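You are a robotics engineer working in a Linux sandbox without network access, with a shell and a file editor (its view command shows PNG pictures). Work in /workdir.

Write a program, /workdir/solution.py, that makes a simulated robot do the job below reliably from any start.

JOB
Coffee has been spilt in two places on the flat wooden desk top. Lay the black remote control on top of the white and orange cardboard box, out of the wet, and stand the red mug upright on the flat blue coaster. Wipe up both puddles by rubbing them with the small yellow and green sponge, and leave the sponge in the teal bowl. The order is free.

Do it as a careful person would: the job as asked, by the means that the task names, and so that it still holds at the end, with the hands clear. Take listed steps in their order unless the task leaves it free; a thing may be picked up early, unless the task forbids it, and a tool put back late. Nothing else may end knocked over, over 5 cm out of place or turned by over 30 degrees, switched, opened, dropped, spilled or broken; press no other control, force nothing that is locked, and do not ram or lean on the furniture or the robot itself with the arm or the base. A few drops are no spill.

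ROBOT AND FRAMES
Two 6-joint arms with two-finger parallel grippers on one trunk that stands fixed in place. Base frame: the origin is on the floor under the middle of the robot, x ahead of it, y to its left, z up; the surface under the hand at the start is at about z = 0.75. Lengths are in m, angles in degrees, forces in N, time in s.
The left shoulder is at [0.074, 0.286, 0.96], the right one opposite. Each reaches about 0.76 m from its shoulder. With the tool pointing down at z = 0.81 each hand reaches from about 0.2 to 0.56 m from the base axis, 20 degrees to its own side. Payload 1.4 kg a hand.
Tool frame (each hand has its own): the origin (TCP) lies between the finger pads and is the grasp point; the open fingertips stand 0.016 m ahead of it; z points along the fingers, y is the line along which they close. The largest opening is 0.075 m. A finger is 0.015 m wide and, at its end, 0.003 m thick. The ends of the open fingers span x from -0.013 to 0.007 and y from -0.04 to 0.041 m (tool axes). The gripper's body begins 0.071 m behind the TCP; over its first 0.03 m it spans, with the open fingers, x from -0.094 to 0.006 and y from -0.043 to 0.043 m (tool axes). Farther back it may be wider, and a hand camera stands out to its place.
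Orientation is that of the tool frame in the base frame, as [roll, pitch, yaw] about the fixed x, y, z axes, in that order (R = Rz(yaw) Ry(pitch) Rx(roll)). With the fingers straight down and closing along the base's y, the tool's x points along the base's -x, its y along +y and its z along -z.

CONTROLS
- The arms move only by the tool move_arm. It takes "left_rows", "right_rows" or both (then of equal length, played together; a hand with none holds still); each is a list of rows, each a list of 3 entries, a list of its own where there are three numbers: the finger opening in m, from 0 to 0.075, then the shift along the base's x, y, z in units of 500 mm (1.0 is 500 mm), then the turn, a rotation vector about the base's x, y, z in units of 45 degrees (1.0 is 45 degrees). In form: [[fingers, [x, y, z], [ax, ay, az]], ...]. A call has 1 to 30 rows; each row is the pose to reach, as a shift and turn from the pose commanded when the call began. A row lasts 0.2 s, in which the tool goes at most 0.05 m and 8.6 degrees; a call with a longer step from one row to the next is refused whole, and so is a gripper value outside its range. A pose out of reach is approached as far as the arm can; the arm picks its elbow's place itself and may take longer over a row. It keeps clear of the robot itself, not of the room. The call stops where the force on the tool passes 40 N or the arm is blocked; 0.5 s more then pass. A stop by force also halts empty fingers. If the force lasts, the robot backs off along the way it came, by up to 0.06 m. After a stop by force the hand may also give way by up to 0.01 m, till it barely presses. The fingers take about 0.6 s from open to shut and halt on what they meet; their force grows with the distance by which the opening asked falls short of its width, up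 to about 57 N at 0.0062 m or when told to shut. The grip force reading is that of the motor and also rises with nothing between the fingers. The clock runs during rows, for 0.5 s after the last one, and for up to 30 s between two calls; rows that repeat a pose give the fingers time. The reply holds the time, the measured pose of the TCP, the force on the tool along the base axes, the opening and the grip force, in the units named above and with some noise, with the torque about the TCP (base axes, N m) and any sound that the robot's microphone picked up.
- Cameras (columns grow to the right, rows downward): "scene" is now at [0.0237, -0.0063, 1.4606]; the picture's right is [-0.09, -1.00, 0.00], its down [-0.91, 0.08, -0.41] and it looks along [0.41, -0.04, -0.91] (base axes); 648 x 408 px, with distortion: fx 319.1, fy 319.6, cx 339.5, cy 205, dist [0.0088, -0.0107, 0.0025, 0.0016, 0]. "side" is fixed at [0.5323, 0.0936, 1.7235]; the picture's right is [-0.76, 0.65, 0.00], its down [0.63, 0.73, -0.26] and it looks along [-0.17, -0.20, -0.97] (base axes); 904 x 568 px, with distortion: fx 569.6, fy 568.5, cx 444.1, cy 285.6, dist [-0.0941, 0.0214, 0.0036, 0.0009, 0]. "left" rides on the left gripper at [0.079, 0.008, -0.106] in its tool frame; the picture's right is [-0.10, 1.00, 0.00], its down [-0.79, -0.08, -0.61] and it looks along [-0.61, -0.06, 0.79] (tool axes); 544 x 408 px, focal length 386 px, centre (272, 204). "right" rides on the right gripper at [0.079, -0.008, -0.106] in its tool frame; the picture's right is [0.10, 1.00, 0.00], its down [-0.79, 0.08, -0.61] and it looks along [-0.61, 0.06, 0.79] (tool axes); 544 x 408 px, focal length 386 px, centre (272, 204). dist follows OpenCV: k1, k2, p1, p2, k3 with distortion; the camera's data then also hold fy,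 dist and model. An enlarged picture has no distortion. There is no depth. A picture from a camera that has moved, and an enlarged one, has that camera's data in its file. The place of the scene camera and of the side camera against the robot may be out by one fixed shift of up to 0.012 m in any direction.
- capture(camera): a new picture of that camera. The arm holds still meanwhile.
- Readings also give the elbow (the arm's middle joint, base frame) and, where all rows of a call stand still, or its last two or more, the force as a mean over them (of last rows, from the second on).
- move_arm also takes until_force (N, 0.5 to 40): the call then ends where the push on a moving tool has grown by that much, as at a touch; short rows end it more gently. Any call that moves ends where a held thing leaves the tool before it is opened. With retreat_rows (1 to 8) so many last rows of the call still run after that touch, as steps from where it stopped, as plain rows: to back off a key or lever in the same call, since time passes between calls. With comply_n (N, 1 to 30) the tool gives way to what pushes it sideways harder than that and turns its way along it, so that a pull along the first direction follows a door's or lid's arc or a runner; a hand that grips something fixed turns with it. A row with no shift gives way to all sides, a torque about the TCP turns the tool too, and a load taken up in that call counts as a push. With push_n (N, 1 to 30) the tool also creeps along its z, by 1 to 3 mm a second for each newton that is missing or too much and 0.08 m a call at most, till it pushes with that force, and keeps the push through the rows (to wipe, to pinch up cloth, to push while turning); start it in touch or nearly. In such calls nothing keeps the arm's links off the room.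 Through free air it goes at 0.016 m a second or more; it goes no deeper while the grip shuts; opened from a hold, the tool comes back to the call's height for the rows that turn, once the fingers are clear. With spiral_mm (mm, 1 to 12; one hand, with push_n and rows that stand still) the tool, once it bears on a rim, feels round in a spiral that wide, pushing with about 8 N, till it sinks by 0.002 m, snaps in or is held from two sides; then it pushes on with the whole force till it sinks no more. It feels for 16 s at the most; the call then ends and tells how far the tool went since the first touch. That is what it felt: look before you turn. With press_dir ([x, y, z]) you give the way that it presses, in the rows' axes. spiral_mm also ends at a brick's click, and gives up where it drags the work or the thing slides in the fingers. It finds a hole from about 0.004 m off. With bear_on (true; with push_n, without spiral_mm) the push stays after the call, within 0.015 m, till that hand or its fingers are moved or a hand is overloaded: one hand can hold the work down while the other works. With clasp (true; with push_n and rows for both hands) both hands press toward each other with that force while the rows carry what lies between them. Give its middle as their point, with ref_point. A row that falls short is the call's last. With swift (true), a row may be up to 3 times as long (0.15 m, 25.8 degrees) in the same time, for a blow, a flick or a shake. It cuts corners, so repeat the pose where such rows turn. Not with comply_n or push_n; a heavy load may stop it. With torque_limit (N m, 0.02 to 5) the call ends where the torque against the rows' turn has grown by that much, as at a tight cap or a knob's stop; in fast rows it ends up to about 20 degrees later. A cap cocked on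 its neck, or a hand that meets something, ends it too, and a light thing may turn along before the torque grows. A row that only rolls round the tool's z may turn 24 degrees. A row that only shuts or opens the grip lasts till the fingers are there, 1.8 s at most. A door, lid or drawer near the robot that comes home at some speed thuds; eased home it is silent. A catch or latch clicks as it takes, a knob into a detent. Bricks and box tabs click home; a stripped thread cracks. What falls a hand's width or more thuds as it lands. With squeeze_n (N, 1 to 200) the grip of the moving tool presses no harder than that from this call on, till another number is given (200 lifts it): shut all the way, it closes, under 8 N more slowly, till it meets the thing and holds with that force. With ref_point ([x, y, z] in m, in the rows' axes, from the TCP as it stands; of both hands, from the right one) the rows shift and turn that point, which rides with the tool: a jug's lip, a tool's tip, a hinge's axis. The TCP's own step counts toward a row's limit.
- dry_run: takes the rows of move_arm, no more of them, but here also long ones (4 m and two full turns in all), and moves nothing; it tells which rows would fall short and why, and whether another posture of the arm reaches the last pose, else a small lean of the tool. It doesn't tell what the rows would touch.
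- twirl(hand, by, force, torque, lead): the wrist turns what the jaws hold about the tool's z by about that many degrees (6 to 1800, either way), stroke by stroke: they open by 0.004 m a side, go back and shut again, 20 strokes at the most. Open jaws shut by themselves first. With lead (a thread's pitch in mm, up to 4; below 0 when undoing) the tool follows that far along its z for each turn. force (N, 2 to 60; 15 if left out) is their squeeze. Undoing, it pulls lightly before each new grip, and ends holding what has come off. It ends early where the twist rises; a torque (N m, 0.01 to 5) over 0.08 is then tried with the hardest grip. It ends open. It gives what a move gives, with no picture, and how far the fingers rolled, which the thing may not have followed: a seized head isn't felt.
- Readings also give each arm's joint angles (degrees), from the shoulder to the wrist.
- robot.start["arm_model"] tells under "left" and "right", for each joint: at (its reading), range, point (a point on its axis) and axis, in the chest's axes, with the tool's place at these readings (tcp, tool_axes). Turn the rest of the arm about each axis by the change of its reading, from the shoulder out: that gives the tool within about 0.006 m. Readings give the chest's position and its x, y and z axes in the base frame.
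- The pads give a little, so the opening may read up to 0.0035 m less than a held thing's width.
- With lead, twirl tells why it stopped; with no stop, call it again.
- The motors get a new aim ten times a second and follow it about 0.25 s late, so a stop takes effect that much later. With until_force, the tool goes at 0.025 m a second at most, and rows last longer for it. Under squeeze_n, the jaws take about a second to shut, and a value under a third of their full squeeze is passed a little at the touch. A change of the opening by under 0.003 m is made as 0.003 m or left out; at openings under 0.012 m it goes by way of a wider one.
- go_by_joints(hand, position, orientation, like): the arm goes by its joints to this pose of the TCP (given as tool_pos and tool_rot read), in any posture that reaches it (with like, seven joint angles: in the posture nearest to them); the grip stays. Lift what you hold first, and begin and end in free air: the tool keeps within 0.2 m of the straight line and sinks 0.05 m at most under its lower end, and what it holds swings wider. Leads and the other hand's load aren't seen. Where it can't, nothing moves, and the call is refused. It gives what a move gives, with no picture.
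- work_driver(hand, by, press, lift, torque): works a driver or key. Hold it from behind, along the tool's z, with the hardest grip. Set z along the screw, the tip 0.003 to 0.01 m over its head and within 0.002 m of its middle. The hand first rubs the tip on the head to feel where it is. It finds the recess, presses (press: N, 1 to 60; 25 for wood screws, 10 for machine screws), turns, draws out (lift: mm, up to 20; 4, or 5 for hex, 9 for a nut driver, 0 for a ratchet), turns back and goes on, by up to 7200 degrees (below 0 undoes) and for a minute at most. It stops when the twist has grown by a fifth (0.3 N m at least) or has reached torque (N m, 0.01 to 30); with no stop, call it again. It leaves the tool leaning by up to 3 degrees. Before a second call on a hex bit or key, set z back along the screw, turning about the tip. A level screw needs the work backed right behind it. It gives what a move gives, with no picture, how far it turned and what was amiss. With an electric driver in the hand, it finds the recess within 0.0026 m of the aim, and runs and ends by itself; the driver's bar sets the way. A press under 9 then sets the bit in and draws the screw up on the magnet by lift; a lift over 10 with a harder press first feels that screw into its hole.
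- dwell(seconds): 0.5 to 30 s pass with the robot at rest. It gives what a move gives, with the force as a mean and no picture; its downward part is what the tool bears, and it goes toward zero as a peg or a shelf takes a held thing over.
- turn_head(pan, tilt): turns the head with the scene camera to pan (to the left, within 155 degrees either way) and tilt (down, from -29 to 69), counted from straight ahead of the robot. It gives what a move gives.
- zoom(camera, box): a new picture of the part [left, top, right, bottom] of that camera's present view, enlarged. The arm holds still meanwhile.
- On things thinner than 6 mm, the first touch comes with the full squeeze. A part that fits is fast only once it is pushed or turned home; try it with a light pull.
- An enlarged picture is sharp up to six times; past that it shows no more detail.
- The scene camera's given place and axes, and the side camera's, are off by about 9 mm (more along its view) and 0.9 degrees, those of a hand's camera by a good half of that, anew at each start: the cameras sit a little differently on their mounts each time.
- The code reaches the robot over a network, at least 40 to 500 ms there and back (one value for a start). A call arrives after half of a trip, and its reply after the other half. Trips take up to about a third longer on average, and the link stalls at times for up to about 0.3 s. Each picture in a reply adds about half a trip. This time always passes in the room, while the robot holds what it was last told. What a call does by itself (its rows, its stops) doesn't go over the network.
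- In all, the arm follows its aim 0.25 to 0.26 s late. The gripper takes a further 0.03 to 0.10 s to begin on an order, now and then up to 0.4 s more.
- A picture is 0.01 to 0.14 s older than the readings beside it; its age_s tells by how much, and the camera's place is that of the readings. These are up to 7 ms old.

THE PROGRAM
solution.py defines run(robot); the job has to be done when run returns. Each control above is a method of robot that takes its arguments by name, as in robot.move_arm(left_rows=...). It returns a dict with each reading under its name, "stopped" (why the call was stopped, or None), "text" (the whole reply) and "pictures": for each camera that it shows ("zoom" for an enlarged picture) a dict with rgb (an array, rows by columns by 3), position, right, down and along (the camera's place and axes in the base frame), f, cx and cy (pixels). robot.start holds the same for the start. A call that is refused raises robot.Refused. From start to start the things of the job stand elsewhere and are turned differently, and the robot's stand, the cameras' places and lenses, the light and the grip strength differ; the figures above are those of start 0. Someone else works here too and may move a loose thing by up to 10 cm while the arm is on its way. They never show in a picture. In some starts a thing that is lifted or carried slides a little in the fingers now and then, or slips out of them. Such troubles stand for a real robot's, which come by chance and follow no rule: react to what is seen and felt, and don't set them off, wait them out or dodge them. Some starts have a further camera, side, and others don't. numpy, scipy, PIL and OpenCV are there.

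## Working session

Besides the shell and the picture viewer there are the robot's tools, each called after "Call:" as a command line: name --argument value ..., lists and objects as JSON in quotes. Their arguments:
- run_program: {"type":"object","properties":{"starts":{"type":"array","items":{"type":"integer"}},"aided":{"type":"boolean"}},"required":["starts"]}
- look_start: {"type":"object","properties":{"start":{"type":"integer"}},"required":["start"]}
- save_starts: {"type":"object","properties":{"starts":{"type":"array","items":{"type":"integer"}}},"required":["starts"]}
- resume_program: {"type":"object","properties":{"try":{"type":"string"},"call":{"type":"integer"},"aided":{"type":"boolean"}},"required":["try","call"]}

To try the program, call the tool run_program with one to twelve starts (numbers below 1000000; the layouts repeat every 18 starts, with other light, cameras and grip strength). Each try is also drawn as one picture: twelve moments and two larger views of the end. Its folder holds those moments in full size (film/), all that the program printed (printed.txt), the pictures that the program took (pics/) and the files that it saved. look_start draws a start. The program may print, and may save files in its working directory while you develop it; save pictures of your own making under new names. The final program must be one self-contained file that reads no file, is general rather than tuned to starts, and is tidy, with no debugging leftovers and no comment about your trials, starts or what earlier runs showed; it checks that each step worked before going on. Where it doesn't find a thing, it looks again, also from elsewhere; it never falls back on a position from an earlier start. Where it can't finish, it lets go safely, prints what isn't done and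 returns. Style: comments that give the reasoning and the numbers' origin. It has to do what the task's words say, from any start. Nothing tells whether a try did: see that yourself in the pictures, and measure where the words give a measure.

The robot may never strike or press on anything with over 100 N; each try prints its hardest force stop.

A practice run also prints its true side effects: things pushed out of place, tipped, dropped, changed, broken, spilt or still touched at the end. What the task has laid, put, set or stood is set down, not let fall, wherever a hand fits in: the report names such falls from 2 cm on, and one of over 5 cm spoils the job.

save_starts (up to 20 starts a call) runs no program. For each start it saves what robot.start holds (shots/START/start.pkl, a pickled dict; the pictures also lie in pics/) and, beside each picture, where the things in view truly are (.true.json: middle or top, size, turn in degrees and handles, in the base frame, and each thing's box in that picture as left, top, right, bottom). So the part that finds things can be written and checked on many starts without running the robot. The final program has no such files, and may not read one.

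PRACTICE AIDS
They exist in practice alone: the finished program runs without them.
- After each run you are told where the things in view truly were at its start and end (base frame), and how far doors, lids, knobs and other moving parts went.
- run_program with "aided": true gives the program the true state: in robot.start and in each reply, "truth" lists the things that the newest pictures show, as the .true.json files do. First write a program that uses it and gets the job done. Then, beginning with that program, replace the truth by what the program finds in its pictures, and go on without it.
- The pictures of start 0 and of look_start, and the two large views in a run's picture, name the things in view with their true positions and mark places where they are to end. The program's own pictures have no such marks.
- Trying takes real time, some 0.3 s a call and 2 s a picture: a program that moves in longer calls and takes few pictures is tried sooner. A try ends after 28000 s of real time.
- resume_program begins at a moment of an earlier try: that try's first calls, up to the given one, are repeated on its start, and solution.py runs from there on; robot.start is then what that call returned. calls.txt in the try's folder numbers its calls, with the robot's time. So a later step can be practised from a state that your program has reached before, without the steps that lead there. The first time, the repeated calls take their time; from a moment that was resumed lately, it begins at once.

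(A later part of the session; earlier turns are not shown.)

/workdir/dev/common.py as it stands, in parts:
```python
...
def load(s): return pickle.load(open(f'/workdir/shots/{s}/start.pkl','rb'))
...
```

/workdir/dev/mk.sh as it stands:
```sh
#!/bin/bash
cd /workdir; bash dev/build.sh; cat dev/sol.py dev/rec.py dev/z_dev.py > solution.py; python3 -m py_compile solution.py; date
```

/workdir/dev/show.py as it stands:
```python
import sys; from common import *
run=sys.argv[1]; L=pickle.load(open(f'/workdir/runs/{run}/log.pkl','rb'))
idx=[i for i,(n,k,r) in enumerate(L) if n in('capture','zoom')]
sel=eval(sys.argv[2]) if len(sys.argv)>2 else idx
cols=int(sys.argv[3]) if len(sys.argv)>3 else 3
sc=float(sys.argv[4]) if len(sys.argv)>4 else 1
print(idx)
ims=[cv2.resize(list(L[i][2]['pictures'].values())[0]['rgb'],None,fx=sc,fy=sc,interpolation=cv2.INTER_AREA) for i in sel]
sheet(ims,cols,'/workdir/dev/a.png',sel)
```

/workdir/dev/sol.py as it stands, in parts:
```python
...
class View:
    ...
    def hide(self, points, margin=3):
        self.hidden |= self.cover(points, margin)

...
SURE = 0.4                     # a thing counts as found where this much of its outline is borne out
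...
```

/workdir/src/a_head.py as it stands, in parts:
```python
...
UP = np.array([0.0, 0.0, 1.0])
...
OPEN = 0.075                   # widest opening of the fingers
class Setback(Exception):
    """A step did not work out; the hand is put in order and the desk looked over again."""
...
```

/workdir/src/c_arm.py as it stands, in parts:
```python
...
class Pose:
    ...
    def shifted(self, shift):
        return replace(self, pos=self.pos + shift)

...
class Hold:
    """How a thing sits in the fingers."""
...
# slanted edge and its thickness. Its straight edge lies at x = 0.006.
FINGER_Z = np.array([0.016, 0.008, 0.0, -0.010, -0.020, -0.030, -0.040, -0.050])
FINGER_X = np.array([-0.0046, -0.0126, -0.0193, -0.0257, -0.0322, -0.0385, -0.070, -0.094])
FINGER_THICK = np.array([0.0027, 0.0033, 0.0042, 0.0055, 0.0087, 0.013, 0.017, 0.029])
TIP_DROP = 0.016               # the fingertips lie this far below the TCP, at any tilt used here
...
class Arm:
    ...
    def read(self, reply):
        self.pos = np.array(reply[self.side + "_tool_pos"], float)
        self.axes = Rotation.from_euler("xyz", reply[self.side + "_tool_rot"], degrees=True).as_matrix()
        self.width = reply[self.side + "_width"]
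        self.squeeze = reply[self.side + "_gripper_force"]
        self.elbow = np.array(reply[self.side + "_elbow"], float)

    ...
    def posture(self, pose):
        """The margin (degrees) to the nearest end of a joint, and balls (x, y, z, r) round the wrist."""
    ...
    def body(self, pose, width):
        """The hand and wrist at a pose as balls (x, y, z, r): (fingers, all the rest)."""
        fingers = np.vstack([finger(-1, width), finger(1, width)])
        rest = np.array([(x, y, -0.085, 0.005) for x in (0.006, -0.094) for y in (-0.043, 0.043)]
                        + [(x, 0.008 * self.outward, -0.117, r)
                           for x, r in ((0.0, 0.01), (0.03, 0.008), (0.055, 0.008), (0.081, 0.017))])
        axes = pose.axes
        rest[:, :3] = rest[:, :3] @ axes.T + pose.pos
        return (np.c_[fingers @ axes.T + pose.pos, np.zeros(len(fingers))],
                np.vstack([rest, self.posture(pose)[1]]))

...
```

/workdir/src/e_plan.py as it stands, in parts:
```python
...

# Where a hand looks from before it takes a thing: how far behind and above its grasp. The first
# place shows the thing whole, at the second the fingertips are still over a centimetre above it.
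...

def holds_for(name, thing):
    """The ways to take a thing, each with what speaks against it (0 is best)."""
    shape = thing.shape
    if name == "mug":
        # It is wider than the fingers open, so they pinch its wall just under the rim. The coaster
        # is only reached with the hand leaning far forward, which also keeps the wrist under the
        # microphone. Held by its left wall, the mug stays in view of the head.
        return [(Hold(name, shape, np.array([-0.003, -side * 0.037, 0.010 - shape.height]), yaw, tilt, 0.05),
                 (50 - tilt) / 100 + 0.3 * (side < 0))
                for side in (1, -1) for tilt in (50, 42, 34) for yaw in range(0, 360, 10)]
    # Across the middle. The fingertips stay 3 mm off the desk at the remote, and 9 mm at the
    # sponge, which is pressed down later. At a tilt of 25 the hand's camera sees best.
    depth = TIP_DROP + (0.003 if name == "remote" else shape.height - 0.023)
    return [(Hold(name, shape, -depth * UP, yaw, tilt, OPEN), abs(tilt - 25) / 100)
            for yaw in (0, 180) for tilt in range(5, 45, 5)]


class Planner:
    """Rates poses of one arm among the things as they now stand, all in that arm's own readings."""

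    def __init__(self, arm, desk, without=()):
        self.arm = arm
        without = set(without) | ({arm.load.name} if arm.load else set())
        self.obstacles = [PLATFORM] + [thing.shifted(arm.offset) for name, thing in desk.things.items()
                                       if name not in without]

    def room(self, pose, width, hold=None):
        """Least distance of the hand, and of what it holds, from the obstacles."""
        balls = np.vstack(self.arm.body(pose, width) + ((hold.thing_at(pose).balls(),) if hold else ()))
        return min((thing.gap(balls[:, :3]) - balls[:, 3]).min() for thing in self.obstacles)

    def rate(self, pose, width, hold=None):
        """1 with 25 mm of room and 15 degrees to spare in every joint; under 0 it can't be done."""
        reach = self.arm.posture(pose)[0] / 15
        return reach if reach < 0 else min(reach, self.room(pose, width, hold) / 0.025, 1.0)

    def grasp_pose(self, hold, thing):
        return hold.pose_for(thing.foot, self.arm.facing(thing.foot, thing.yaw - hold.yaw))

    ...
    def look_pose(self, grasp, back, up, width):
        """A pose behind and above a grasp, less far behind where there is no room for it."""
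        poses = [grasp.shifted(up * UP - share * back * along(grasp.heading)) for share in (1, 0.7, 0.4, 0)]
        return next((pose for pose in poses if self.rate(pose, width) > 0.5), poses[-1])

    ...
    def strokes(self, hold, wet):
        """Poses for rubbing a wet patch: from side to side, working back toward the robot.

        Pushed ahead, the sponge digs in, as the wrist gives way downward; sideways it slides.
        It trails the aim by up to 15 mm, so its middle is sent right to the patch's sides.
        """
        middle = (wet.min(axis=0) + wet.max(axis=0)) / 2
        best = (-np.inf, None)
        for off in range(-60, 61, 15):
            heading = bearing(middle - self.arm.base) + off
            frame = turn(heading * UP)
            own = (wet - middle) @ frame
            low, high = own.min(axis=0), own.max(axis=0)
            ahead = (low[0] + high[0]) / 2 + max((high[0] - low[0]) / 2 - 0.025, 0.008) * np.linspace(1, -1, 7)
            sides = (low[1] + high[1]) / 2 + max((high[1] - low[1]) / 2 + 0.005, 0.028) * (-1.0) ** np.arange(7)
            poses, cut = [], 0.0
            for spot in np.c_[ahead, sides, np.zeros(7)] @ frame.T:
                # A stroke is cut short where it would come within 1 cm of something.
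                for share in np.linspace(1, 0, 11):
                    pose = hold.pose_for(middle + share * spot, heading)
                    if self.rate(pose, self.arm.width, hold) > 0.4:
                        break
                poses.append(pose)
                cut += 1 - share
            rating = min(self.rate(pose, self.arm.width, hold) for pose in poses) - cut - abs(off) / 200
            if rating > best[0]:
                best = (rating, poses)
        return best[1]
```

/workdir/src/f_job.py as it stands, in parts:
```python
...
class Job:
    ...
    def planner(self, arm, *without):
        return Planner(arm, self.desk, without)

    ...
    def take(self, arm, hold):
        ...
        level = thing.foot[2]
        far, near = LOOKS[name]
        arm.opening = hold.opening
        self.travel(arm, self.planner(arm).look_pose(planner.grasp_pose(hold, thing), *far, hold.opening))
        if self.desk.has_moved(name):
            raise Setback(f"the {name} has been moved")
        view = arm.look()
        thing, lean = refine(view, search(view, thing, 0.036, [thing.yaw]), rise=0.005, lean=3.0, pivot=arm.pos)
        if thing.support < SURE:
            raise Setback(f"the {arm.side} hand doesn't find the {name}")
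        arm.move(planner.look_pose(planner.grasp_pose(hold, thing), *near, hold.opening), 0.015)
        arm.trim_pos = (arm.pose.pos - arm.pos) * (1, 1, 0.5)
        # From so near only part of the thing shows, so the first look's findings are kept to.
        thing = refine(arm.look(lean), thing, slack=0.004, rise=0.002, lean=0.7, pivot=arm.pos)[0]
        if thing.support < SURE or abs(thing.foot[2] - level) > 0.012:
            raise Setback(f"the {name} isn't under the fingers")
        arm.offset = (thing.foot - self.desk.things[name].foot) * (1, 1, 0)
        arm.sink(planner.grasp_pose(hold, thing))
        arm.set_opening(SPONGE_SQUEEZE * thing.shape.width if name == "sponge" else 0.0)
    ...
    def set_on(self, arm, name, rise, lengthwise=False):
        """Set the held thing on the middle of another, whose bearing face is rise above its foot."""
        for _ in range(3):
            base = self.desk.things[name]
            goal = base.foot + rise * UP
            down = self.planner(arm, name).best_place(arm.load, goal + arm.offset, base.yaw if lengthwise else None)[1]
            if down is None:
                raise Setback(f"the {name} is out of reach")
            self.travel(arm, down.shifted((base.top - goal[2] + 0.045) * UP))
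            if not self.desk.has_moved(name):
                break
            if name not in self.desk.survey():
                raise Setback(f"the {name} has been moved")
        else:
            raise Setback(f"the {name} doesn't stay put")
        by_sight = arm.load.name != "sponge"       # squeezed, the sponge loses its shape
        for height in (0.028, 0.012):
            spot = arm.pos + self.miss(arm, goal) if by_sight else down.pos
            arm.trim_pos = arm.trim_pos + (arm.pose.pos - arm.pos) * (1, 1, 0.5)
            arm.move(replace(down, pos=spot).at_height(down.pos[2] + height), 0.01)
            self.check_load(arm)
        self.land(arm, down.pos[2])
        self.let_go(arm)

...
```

View /workdir/dev/a.png

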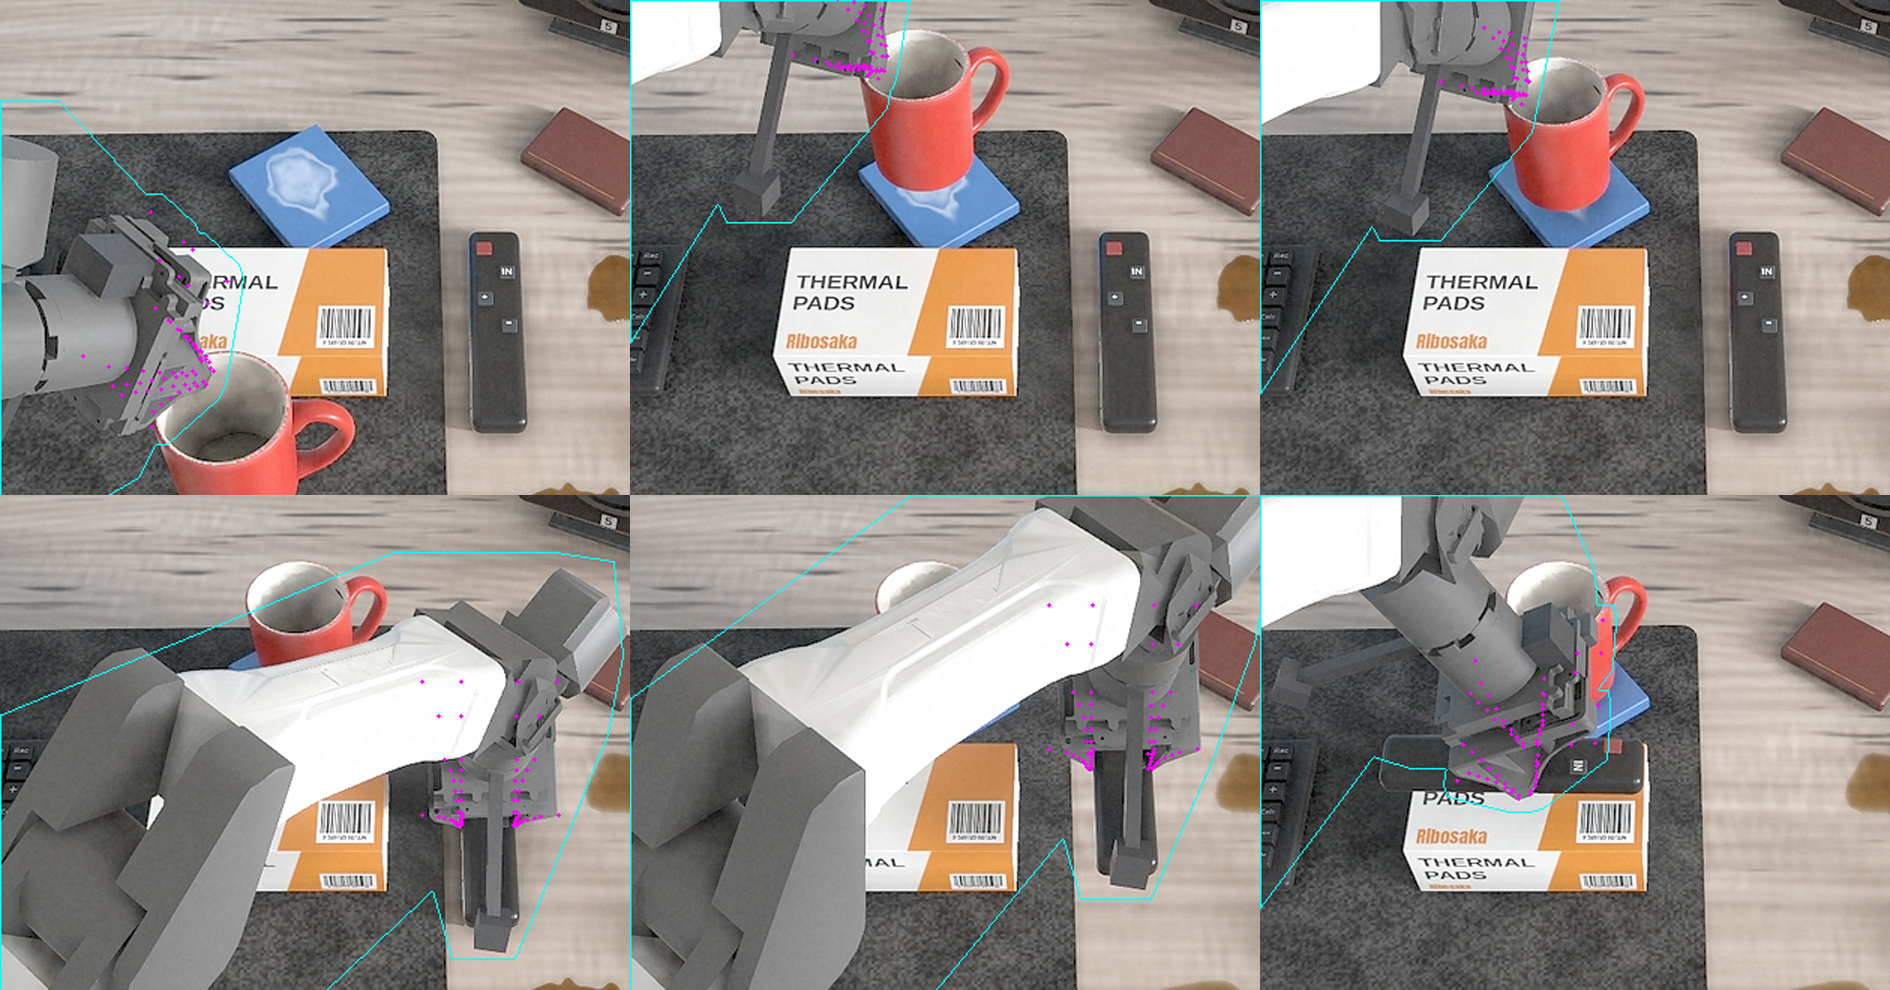

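```bash
cd /workdir; python3 - <<'E'
s=open('src/c_arm.py').read()
s=s.replace("-0.030, -0.040, -0.050])","-0.030, -0.040, -0.055])").replace("-0.0385, -0.070, -0.094])","-0.0385, -0.047, -0.066])").replace("0.013, 0.017, 0.029])","0.013, 0.017, 0.021])")
s=s.replace("(x, y, -0.085, 0.005)","(x, y, -0.076, 0.005)")
open('src/c_arm.py','w').write(s)
s=open('src/e_plan.py').read()
a=s.index("    # Across the middle."); b=s.index("class Planner")
s=s[:a]+'''    # The others are taken across the middle. At a tilt of 25 the hand's camera sees them best.
    if name == "remote":       # fingertips 3 mm off the desk; a narrow opening fits in beside the box
        depth, openings = TIP_DROP + 0.003, (0.068, 0.060, 0.053)
    else:                      # by its upper 23 mm, so that the fingertips stay clear while it rubs
        depth, openings = TIP_DROP + shape.height - 0.023, (OPEN,)
    return [(Hold(name, shape, -depth * UP, yaw, tilt, opening), abs(tilt - 25) / 100 + 12 * (openings[0] - opening))
            for yaw in (0, 180) for tilt in range(5, 45, 5) for opening in openings]


'''+s[b:]
s=s.replace('''        """1 with 25 mm of room and 15 degrees to spare in every joint; under 0 it can't be done."""
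        reach = self.arm.posture(pose)[0] / 15
        return reach if reach < 0 else min(reach, self.room(pose, width, hold) / 0.025, 1.0)''','''        """1 with 2 cm of room and 15 degrees to spare in every joint; under 0 it can't be done.

        The hand's model is generous, so up to 5 mm of overlap mean a brush at the worst.
        """
        reach = self.arm.posture(pose)[0] / 15
        return reach if reach < 0 else min(reach, (self.room(pose, width, hold) + 0.005) / 0.025, 1.0)''')
s=s.replace("self.rate(pose, width) > 0.5)","self.rate(pose, width) > 0.7)").replace("self.arm.width, hold) > 0.4:","self.arm.width, hold) > 0.6:")
open('src/e_plan.py','w').write(s)
s=open('src/f_job.py').read()
s=s.replace('''        by_sight = arm.load.name != "sponge"       # squeezed, the sponge loses its shape
''','''        # The mug has the least room for error, and is the one thing that the hand doesn't hide.
        by_sight = arm.load.name == "mug"
''')
s=s.replace('''        if thing.support < SURE:
            raise Setback(f"the {arm.side} hand doesn't find the {name}")''','''        if thing.support < SURE:
            raise Setback(f"the {arm.side} hand doesn't find the {name}")''')
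s=s.replace("planner.look_pose(planner.grasp_pose(hold, thing), *near, hold.opening)","planner.grasp_pose(hold, thing).shifted(near * UP)")
open('src/f_job.py','w').write(s)
s=open('src/e_plan.py').read()
a=s.index("# Where a hand looks"); b=s.index("def holds_for")
s=s[:a]+'''# Where a hand looks from before it takes a thing. First from so far behind and above its grasp
# that the thing shows whole, then from the height at which the fingertips are just over it.
LOOKS = {"mug": ((0.04, 0.055), 0.040), "remote": ((0.09, 0.090), 0.035), "sponge": ((0.04, 0.080), 0.036)}


'''+s[b:]
open('src/e_plan.py','w').write(s)
E
bash dev/mk.sh; cd dev; python3 t7.py | cut -d'|' -f1,3 | sed -n '1p;4p;12,14p'
```

```text
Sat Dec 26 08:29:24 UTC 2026
 0 | remote t25 s0 h  -0 r1.00 back0.09 -> h -90 r1.00 m40
 3 | remote t25 s0 h   0 r0.27 back0.09 -> h -94 r1.00 m35
11 | remote t35 s0 h   3 r0.60 back0.09 -> h  27 r1.00 m39
12 | remote t25 s0 h   0 r0.99 back0.09 -> h -84 r1.00 m40
13 | remote t25 s0 h   0 r0.60 back0.09 -> h -80 r1.00 m36
```

Call:
run_program --starts '[0,3,9,14]' --aided true

```text
start 0: the program ran to its end; ended at 169 s after 138 calls; force stops 0; side effects: none; picture: runs/008_start0/film.png
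truly, at the start (base frame, m): remote control middle [0.49, -0.05, 0.76], turned -90.0 degrees; thermal box middle [0.48, 0.12, 0.783], turned -90.0 degrees; mug middle [0.349, 0.097, 0.8], turned -83.0 degrees; printed coaster middle [0.625, 0.105, 0.76], turned 37.0 degrees; sponge middle [0.354, -0.278, 0.766]; food bowl middle [0.508, -0.328, 0.771], turned -167.0 degrees; remote control dimmer key middle [0.485, -0.059, 0.771], slid to -0.0 (shut 0.0, open 0.002); remote control brighter key middle [0.51, -0.041, 0.771], slid to -0.0 (shut 0.0, open 0.002); remote control input key middle [0.535, -0.059, 0.771], slid to -0.0 (shut 0.0, open 0.002); remote control power key middle [0.558, -0.041, 0.771], slid to -0.0 (shut 0.0, open 0.002); lower boom arm middle [0.65, -0.456, 1.029], turned to -0.0 degrees (shut -25.0, open 20.0); black keyboard mute key middle [0.45, 0.322, 0.774], slid to -0.0 (shut 0.0, open 0.004); leather wallet middle [0.663, -0.137, 0.757]; black keyboard number pad enter key middle [0.469, 0.322, 0.774], slid to -0.0 (shut 0.0, open 0.004); black keyboard number pad dot key middle [0.45, 0.341, 0.774], slid to -0.0 (shut 0.0, open 0.004); upper boom arm middle [0.648, -0.168, 1.251], turned to -0.0 degrees (shut -20.0, open 45.0)
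truly, at the end (base frame, m): remote control middle [0.483, 0.123, 0.823], turned -178.0 degrees; thermal box middle [0.48, 0.12, 0.783], turned -90.0 degrees; mug middle [0.646, 0.099, 0.814], turned -16.0 degrees; printed coaster middle [0.625, 0.105, 0.76], turned 37.0 degrees; sponge middle [0.501, -0.335, 0.787]; food bowl middle [0.508, -0.328, 0.771], turned -167.0 degrees; gamepad right stick middle [0.352, 0.448, 0.799], turned to -0.0 degrees (shut -20.0, open 20.0); gamepad left stick middle [0.343, 0.491, 0.799], turned to -0.0 degrees (shut -20.0, open 20.0); gamepad two key middle [0.375, 0.424, 0.79], slid to -0.0 (shut 0.0, open 0.002); gamepad pause key middle [0.374, 0.475, 0.791], slid to -0.0 (shut 0.0, open 0.002); gamepad one key middle [0.38, 0.439, 0.79], slid to -0.0 (shut 0.0, open 0.002); gamepad middle [0.341, 0.469, 0.773], turned -78.0 degrees; gamepad cross key middle [0.36, 0.518, 0.791], slid to -0.0 (shut 0.0, open 0.002); black keyboard right ctrl key middle [0.447, 0.436, 0.774], slid to -0.0 (shut 0.0, open 0.004); black keyboard fn key middle [0.447, 0.455, 0.774], slid to -0.0 (shut 0.0, open 0.004); black keyboard left key middle [0.448, 0.417, 0.774], slid to -0.0 (shut 0.0, open 0.004)
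truly, parts that move: remote control dimmer key slides from 0 (shut) to 2 (open) mm: -0 at the start, -0 to -0 on the way, -0 at the end; remote control brighter key slides from 0 (shut) to 2 (open) mm: -0 at the start, -0 to -0 on the way, -0 at the end; remote control input key slides from 0 (shut) to 2 (open) mm: -0 at the start, -0 to -0 on the way, -0 at the end; remote control power key slides from 0 (shut) to 2 (open) mm: -0 at the start, -0 to -0 on the way, -0 at the end; lower boom arm turns from -25 (shut) to 20 (open) degrees: -0 at the start, -0.3 to -0 on the way, -0.3 at the end; black keyboard mute key slides from 0 (shut) to 4 (open) mm: -0 at the start, -0 to -0 on the way, -0 at the end; black keyboard number pad enter key slides from 0 (shut) to 4 (open) mm: -0 at the start, -0 to -0 on the way, -0 at the end; black keyboard number pad dot key slides from 0 (shut) to 4 (open) mm: -0 at the start, -0 to -0 on the way, -0 at the end
  STOP 95.7 stopped in row 2 (right hand): the held thing left the tool; the comma
All is done.

start 3: the program ran to its end; ended at 174 s after 133 calls; force stops 0; side effects: red mug tipped; red mug was dropped, not set down; picture: runs/008_start3/film.png
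truly, at the start (base frame, m): remote control middle [0.49, 0.05, 0.76], turned -90.0 degrees; thermal box middle [0.482, 0.183, 0.783], turned 86.0 degrees; mug middle [0.352, 0.247, 0.8], turned -56.0 degrees; printed coaster middle [0.61, 0.15, 0.76], turned -176.0 degrees; sponge middle [0.361, -0.19, 0.766]; food bowl middle [0.505, -0.214, 0.771], turned 7.0 degrees; remote control dimmer key middle [0.485, 0.041, 0.771], slid to -0.0 (shut 0.0, open 0.002); remote control brighter key middle [0.51, 0.059, 0.771], slid to -0.0 (shut 0.0, open 0.002); remote control input key middle [0.535, 0.041, 0.771], slid to -0.0 (shut 0.0, open 0.002); remote control power key middle [0.558, 0.059, 0.771], slid to -0.0 (shut 0.0, open 0.002); black keyboard mute key middle [0.45, 0.422, 0.774], slid to -0.0 (shut 0.0, open 0.004); black keyboard number pad enter key middle [0.469, 0.422, 0.774], slid to -0.0 (shut 0.0, open 0.004); black keyboard number pad dot key middle [0.45, 0.441, 0.774], slid to -0.0 (shut 0.0, open 0.004); black keyboard calc key middle [0.488, 0.423, 0.774], slid to -0.0 (shut 0.0, open 0.004); black keyboard number pad three key middle [0.469, 0.441, 0.774], slid to -0.0 (shut 0.0, open 0.004); black keyboard number pad zero key middle [0.449, 0.46, 0.774], slid to -0.0 (shut 0.0, open 0.004)
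truly, at the end (base frame, m): remote control middle [0.489, 0.2, 0.823], turned 180.0 degrees; thermal box middle [0.482, 0.183, 0.783], turned 86.0 degrees; mug middle [0.644, 0.213, 0.788], turned -81.0 degrees; printed coaster middle [0.61, 0.15, 0.76], turned -176.0 degrees; sponge middle [0.505, -0.213, 0.776]; food bowl middle [0.505, -0.214, 0.771], turned 7.0 degrees; gamepad right stick middle [0.352, 0.548, 0.799], turned to -0.0 degrees (shut -20.0, open 20.0); gamepad two key middle [0.375, 0.524, 0.79], slid to -0.0 (shut 0.0, open 0.002); gamepad one key middle [0.38, 0.539, 0.79], slid to -0.0 (shut 0.0, open 0.002); gamepad left stick middle [0.343, 0.591, 0.799], turned to -0.0 degrees (shut -20.0, open 20.0); gamepad pause key middle [0.374, 0.575, 0.791], slid to -0.0 (shut 0.0, open 0.002); gamepad middle [0.341, 0.569, 0.773], turned -78.0 degrees; gamepad cross key middle [0.36, 0.618, 0.791], slid to -0.0 (shut 0.0, open 0.002); black keyboard number pad dot key middle [0.45, 0.441, 0.774], slid to -0.0 (shut 0.0, open 0.004); black keyboard number pad zero key middle [0.449, 0.46, 0.774], slid to -0.0 (shut 0.0, open 0.004); black keyboard mute key middle [0.45, 0.422, 0.774], slid to -0.0 (shut 0.0, open 0.004)
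truly, parts that move: remote control dimmer key slides from 0 (shut) to 2 (open) mm: -0 at the start, -0 to -0 on the way, -0 at the end; remote control brighter key slides from 0 (shut) to 2 (open) mm: -0 at the start, -0 to -0 on the way, -0 at the end; remote control input key slides from 0 (shut) to 2 (open) mm: -0 at the start, -0 to -0 on the way, -0 at the end; remote control power key slides from 0 (shut) to 2 (open) mm: -0 at the start, -0 to -0 on the way, -0 at the end; black keyboard mute key slides from 0 (shut) to 4 (open) mm: -0 at the start, -0 to -0 on the way, -0 at the end; black keyboard number pad enter key slides from 0 (shut) to 4 (open) mm: -0 at the start, -0 to -0 on the way, -0 at the end; black keyboard number pad dot key slides from 0 (shut) to 4 (open) mm: -0 at the start, -0 to -0 on the way, -0 at the end; black keyboard calc key slides from 0 (shut) to 4 (open) mm: -0 at the start, -0 to -0 on the way, -0 at the end
While standing the mug on the coaster: the mug isn't under the fingers.
  STOP 41.6 stopped in row 14 (left hand): the held thing left the tool; the comma
While standing the mug on the coaster: the left arm was stopped: stopped in row 14 (left hand): the held thing left the tool; the commanded pose is now the measured one.
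While laying the remote on the box: there is no way to take the remote where it has to go.
While laying the remote on the box: there is no way to take the remote where it has to go.
  STOP 96.5 stopped in row 2 (right hand): the held thing left the tool; the comma
Not done: standing the mug on the coaster; laying the remote on the box.

start 9: the program crashed; ended at 38 s after 38 calls; force stops 2, the hardest at 40 N; side effects: red mug is still touched; sponge was laid on the spill, not wiped over it; picture: runs/008_start9/film.png
truly, at the start (base frame, m): remote control middle [0.54, 0.05, 0.76], turned -90.0 degrees; thermal box middle [0.525, 0.31, 0.783], turned -162.0 degrees; mug middle [0.402, 0.165, 0.8], turned 177.0 degrees; printed coaster middle [0.696, 0.173, 0.76], turned -105.0 degrees; sponge middle [0.406, -0.198, 0.766]; food bowl middle [0.555, -0.214, 0.771], turned -82.0 degrees; remote control dimmer key middle [0.535, 0.041, 0.771], slid to -0.0 (shut 0.0, open 0.002); remote control brighter key middle [0.56, 0.059, 0.771], slid to -0.0 (shut 0.0, open 0.002); remote control input key middle [0.585, 0.041, 0.771], slid to -0.0 (shut 0.0, open 0.002); remote control power key middle [0.608, 0.059, 0.771], slid to -0.0 (shut 0.0, open 0.002); black keyboard mute key middle [0.5, 0.422, 0.774], slid to -0.0 (shut 0.0, open 0.004); black keyboard number pad enter key middle [0.519, 0.422, 0.774], slid to -0.0 (shut 0.0, open 0.004); black keyboard number pad dot key middle [0.5, 0.441, 0.774], slid to -0.0 (shut 0.0, open 0.004); black keyboard calc key middle [0.538, 0.423, 0.774], slid to -0.0 (shut 0.0, open 0.004); black keyboard number pad three key middle [0.519, 0.441, 0.774], slid to -0.0 (shut 0.0, open 0.004);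 black keyboard number pad zero key middle [0.499, 0.46, 0.774], slid to -0.0 (shut 0.0, open 0.004)
truly, at the end (base frame, m): remote control middle [0.54, 0.05, 0.76], turned -90.0 degrees; thermal box middle [0.525, 0.31, 0.783], turned -162.0 degrees; mug middle [0.692, 0.19, 0.817], turned 145.0 degrees; printed coaster middle [0.697, 0.173, 0.76], turned -105.0 degrees; sponge middle [0.406, -0.198, 0.766]; food bowl middle [0.555, -0.214, 0.771], turned -82.0 degrees; remote control power key middle [0.608, 0.059, 0.771], slid to -0.0 (shut 0.0, open 0.002); remote control input key middle [0.585, 0.041, 0.771], slid to -0.0 (shut 0.0, open 0.002); remote control brighter key middle [0.56, 0.059, 0.771], slid to -0.0 (shut 0.0, open 0.002); black keyboard rec key middle [0.595, 0.424, 0.774], slid to -0.0 (shut 0.0, open 0.004); remote control dimmer key middle [0.535, 0.041, 0.771], slid to -0.0 (shut 0.0, open 0.002); black keyboard number pad minus key middle [0.576, 0.424, 0.774], slid to -0.0 (shut 0.0, open 0.004); leather wallet middle [0.713, -0.037, 0.757]; black keyboard pgdn key middle [0.595, 0.443, 0.774], slid to -0.0 (shut 0.0, open 0.004); black keyboard plus key middle [0.557, 0.423, 0.774], slid to -0.0 (shut 0.0, open 0.004); black keyboard star key middle [0.576, 0.443, 0.774], slid to -0.0 (shut 0.0, open 0.004)
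truly, parts that move: remote control dimmer key slides from 0 (shut) to 2 (open) mm: -0 at the start, -0 to -0 on the way, -0 at the end; remote control brighter key slides from 0 (shut) to 2 (open) mm: -0 at the start, -0 to -0 on the way, -0 at the end; remote control input key slides from 0 (shut) to 2 (open) mm: -0 at the start, -0 to -0 on the way, -0 at the end; remote control power key slides from 0 (shut) to 2 (open) mm: -0 at the start, -0 to -0 on the way, -0 at the end; black keyboard mute key slides from 0 (shut) to 4 (open) mm: -0 at the start, -0 to -0 on the way, -0 at the end; black keyboard number pad enter key slides from 0 (shut) to 4 (open) mm: -0 at the start, -0 to -0 on the way, -0 at the end; black keyboard number pad dot key slides from 0 (shut) to 4 (open) mm: -0 at the start, -0 to -0 on the way, -0 at the end; black keyboard calc key slides from 0 (shut) to 4 (open) mm: -0 at the start, -0 to -0 on the way, -0 at the end
  STOP 37.0 stopped in row 2 (left hand): the force on the tool passed its limit a
While standing the mug on the coaster: the left arm was stopped: stopped in row 2 (left hand): the force on the tool passed its limit at 40 N (the readings are from after the stop); the commanded pose is now the measured one.
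  STOP 37.9 stopped in row 2 (left hand): the force on the tool passed its limit a
Traceback (most recent call last):
  File "solution.py", line 1296, in run
    try: _run(robot)
         ~~~~^^^^^^^
  File "solution.py", line 1263, in run
    job.work()
    ~~~~~~~~^^
  File "solution.py", line 1258, in work
    self.clear_away(arm)
    ~~~~~~~~~~~~~~~^^^^^
  File "solution.py", line 1158, in clear_away
    arm.move(arm.pose.at_height(max(arm.pose.pos[2], 0.93)), 0.025)
    ~~~~~~~~^^^^^^^^^^^^^^^^^^^^^^^^^^^^^^^^^^^^^^^^^^^^^^^^^^^^^^^
  File "solution.py", line 636, in move
    self.play([self.between(self.pose, end, k / rows) for k in range(1, rows + 1)])
    ~~~~~~~~~^^^^^^^^^^^^^^^^^^^^^^^^^^^^^^^^^^^^^^^^^^^^^^^^^^^^^^^^^^^^^^^^^^^^^^
  File "solution.py", line 584, in play
    aims = aims[self.send(aims[:20]):]
                ~~~~~~~~~^^^^^^^^^^^
  File "solution.py", line 616, in send
    self.halt(reply["stopped"])
    ~~~~~~~~~^^^^^^^^^^^^^^^^^^
  File "solution.py", line 622, in halt
    raise Setback(f"the {self.side} arm was stopped: {reason}")
<run_path>.Setback: the left arm was stopped: stopped in row 2 (left hand): the force on the tool passed its limit at 40 N (the readings are from after the stop); the commanded pose is now the measured one

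start 14: the program ran to its end; ended at 161 s after 136 calls; force stops 0; side effects: none; picture: runs/008_start14/film.png
truly, at the start (base frame, m): remote control middle [0.444, -0.056, 0.76], turned 91.0 degrees; thermal box middle [0.436, 0.194, 0.783], turned -91.0 degrees; mug middle [0.315, 0.145, 0.8], turned 77.0 degrees; printed coaster middle [0.569, 0.144, 0.76], turned 6.0 degrees; sponge middle [0.308, -0.219, 0.766]; food bowl middle [0.527, -0.308, 0.771], turned 105.0 degrees; remote control power key middle [0.376, -0.066, 0.771], slid to -0.0 (shut 0.0, open 0.002); remote control input key middle [0.399, -0.048, 0.771], slid to -0.0 (shut 0.0, open 0.002); remote control brighter key middle [0.424, -0.065, 0.771], slid to -0.0 (shut 0.0, open 0.002); remote control dimmer key middle [0.449, -0.047, 0.771], slid to -0.0 (shut 0.0, open 0.002); black keyboard mute key middle [0.4, 0.322, 0.774], slid to -0.0 (shut 0.0, open 0.004); black keyboard number pad enter key middle [0.419, 0.322, 0.774], slid to -0.0 (shut 0.0, open 0.004); black keyboard number pad dot key middle [0.4, 0.341, 0.774], slid to -0.0 (shut 0.0, open 0.004); black keyboard calc key middle [0.438, 0.323, 0.774], slid to -0.0 (shut 0.0, open 0.004); black keyboard number pad three key middle [0.419, 0.341, 0.774], slid to -0.0 (shut 0.0, open 0.004); black keyboard plus key middle [0.457, 0.323, 0.774], slid to -0.0 (shut 0.0, open 0.004)
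truly, at the end (base frame, m): remote control middle [0.437, 0.188, 0.823], turned 0.0 degrees; thermal box middle [0.436, 0.194, 0.783], turned -91.0 degrees; mug middle [0.564, 0.159, 0.814], turned 130.0 degrees; printed coaster middle [0.569, 0.144, 0.76], turned 6.0 degrees; sponge middle [0.527, -0.307, 0.777]; food bowl middle [0.527, -0.308, 0.771], turned 105.0 degrees; gamepad right stick middle [0.302, 0.448, 0.799], turned to -0.0 degrees (shut -20.0, open 20.0); gamepad left stick middle [0.293, 0.491, 0.799], turned to -0.0 degrees (shut -20.0, open 20.0); gamepad two key middle [0.325, 0.424, 0.79], slid to -0.0 (shut 0.0, open 0.002); gamepad one key middle [0.33, 0.439, 0.79], slid to -0.0 (shut 0.0, open 0.002); gamepad pause key middle [0.324, 0.475, 0.791], slid to -0.0 (shut 0.0, open 0.002); gamepad cross key middle [0.31, 0.518, 0.791], slid to -0.0 (shut 0.0, open 0.002); gamepad middle [0.291, 0.469, 0.773], turned -78.0 degrees; black keyboard right ctrl key middle [0.397, 0.436, 0.774], slid to -0.0 (shut 0.0, open 0.004); black keyboard left key middle [0.398, 0.417, 0.774], slid to -0.0 (shut 0.0, open 0.004); black keyboard fn key middle [0.397, 0.455, 0.774], slid to -0.0 (shut 0.0, open 0.004)
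truly, parts that move: remote control power key slides from 0 (shut) to 2 (open) mm: -0 at the start, -0 to -0 on the way, -0 at the end; remote control input key slides from 0 (shut) to 2 (open) mm: -0 at the start, -0 to -0 on the way, -0 at the end; remote control brighter key slides from 0 (shut) to 2 (open) mm: -0 at the start, -0 to -0 on the way, -0 at the end; remote control dimmer key slides from 0 (shut) to 2 (open) mm: -0 at the start, -0 to -0 on the way, -0 at the end; black keyboard mute key slides from 0 (shut) to 4 (open) mm: -0 at the start, -0 to -0 on the way, -0 at the end; black keyboard number pad enter key slides from 0 (shut) to 4 (open) mm: -0 at the start, -0 to -0 on the way, -0 at the end; black keyboard number pad dot key slides from 0 (shut) to 4 (open) mm: -0 at the start, -0 to -0 on the way, -0 at the end; black keyboard calc key slides from 0 (shut) to 4 (open) mm: -0 at the start, -0 to -0 on the way, -0 at the end
All is done.
```

```bash
cd /workdir/dev; cat > tl.py <<'E'
import sys; from common import *
run=sys.argv[1]; L=pickle.load(open(f'/workdir/runs/{run}/log.pkl','rb')); a=int(sys.argv[2]); b=int(sys.argv[3])
aim={s:np.array(L[0][2][s+'_tool_pos']) for s in('left','right')}; last={}
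short={'mug':'mug','remote control':'rem','sponge':'spo','thermal box':'box','printed coaster':'coa','food bowl':'bowl','leather wallet':'wal'}
for i,(n,k,r) in enumerate(L):
    out=''
    if n=='move_arm':
        s='left' if 'left_rows' in k else 'right'; rows=k[s+'_rows']; p=np.array(r[s+'_tool_pos']); aim[s]=aim[s]+0.5*np.array(rows[-1][1])
        R=Rot.from_euler('xyz',r[s+'_tool_rot'],degrees=True).as_matrix()
        out=f"{r['time']:.0f}s {s[0]} n{len(rows)} {p.round(3)} lag{((p-aim[s])*1000).round().astype(int)} h{np.degrees(np.arctan2(R[1,1],R[0,1]))-90:.0f} t{np.degrees(np.arccos(-R[2,2])):.0f} w{r[s+'_width']*1000:.1f} g{r[s+'_gripper_force']:.0f} F{np.round(r[s+'_force']).astype(int)} {(r['stopped'] or '')[:60]}"
        ex=[l for l in r['text'].split('\n') if not l.startswith(('left','right','chest','head','time','stopped'))]
        if ex: out+=str(ex)
        if r['stopped']: aim[s]=p
    elif n in('capture','zoom'): out=n[0]+':'+k['camera']
    else: out=n
    for t in (r.get('truth') or []) if isinstance(r,dict) else []:
        if t['name'] in short:
            v=(tuple(t['centre']),t.get('yaw'),t.get('tilt'))
            if last.get(t['name'])!=v: out+=f" {short[t['name']]}{list(v[0])},{v[1]},{v[2]}"; last[t['name']]=v
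    if a<=i<=b: print(i,out)
E
python3 tl.py 008_start9 5 50; python3 show.py 008_start9 "idx[-8:]" 4 0.75
```

```text
5 turn_head
6 c:scene
7 z:scene
8 z:scene
9 z:scene
10 13s l n9 [0.35  0.165 0.894] lag[-2  0  1] h46 t50 w50.0 g0 F[-2  6 -1] 
11 z:scene
12 c:left
13 14s l n4 [0.391 0.179 0.882] lag[-2  1  1] h46 t51 w50.0 g0 F[-3  3  0] 
14 c:left
15 15s l n1 [0.399 0.18  0.876] lag[0 0 4] h46 t51 w50.0 g0 F[-2  1  2] 
16 16s l n1 [0.397 0.181 0.868] lag[ 2 -1  6] h46 t51 w50.0 g0 F[-1 -1  3] 
17 17s l n1 [0.395 0.182 0.858] lag[2 0 5] h46 t51 w50.0 g0 F[0 0 2] 
18 18s l n1 [0.394 0.181 0.849] lag[ 2 -1  4] h46 t51 w50.0 g0 F[-1  1  1] 
19 18s l n1 [0.395 0.181 0.842] lag[ 2 -1  5] h46 t51 w50.0 g0 F[0 0 2] 
20 20s l n2 [0.398 0.179 0.843] lag[ 5 -3  6] h46 t51 w8.8 g50 F[ 0 -1  3]  mug[0.41, 0.164, 0.801],-174.0,1
21 21s l n4 [0.386 0.184 0.874] lag[ -8   3 -13] h46 t49 w8.2 g50 F[-1  0 -6]  mug[0.394, 0.172, 0.828],-174.0,7
22 22s l n1 [0.394 0.18  0.885] lag[ -9   2 -14] h46 t49 w8.2 g50 F[-1  0 -6]  mug[0.402, 0.167, 0.84],-174.0,6
23 26s l n16 [0.703 0.198 0.891] lag[-11   1 -19] h-7 t49 w8.2 g50 F[-14   2  -5]  mug[0.677, 0.18, 0.826],134.0,6 wal[0.713, -0.037, 0.757],None,None
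24 z:scene mug[0.676, 0.181, 0.826],134.0,6
25 z:scene mug[0.677, 0.18, 0.829],134.0,6
26 28s l n4 [0.743 0.201 0.917] lag[-2 -6 21] h-7 t55 w8.2 g50 F[-10   0   3]  mug[0.693, 0.185, 0.817],134.0,4
27 z:scene
28 29s l n2 [0.746 0.201 0.894] lag[ 1 -6 32] h-8 t56 w8.2 g50 F[5 0 5]  mug[0.715, 0.183, 0.815],134.0,1
29 30s l n1 [0.742 0.203 0.871] lag[-3 -4 14] h-7 t54 w8.0 g50 F[ 5 -1  5]  mug[0.719, 0.183, 0.815],134.0,1
30 30s l n1 [0.742 0.203 0.871] lag[-3 -4 18] h-7 t54 w8.0 g50 F[12 -2  4] 
31 31s l n1 [0.744 0.203 0.871] lag[-1 -4 22] h-7 t55 w8.0 g50 F[11 -2  5]  mug[0.722, 0.182, 0.815],134.0,2
32 32s l n1 [0.744 0.203 0.871] lag[-1 -4 25] h-7 t55 w8.0 g50 F[13 -2  5] 
33 33s l n1 [0.745 0.202 0.87 ] lag[ 0 -5 29] h-7 t55 w8.0 g50 F[ 8 -1  6]  mug[0.724, 0.182, 0.815],134.0,2 coa[0.697, 0.173, 0.76],-105.0,0
34 34s l n1 [0.744 0.203 0.87 ] lag[-1 -4 33] h-7 t55 w8.0 g50 F[ 8 -1  7]  mug[0.724, 0.182, 0.815],134.0,3
35 35s l n1 [0.744 0.202 0.87 ] lag[-1 -5 36] h-7 t55 w8.0 g50 F[3 0 8]  mug[0.725, 0.182, 0.815],134.0,3
36 35s l n1 [0.749 0.201 0.889] lag[ 5 -1 23] h-7 t55 w8.0 g50 F[-17   3   6]  mug[0.71, 0.187, 0.814],135.0,0
37 37s l n2 [0.738 0.203 0.86 ] lag[-7  1 -6] h-7 t51 w50.2 g0 F[-13   1  -4] stopped in row 2 (left hand): the force on the tool passed i['stops so far: 1, the hardest at 40 N'] mug[0.695, 0.187, 0.818],135.0,16
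38 38s l n3 [0.728 0.205 0.836] lag[-10   2 -94] h-6 t48 w50.2 g0 F[ 0  0 -2] stopped in row 2 (left hand): the force on the tool passed i['stops so far: 2, the hardest at 40 N'] mug[0.692, 0.19, 0.817],145.0,15
[2, 4, 6, 7, 8, 9, 11, 12, 14, 24, 25, 27]
```

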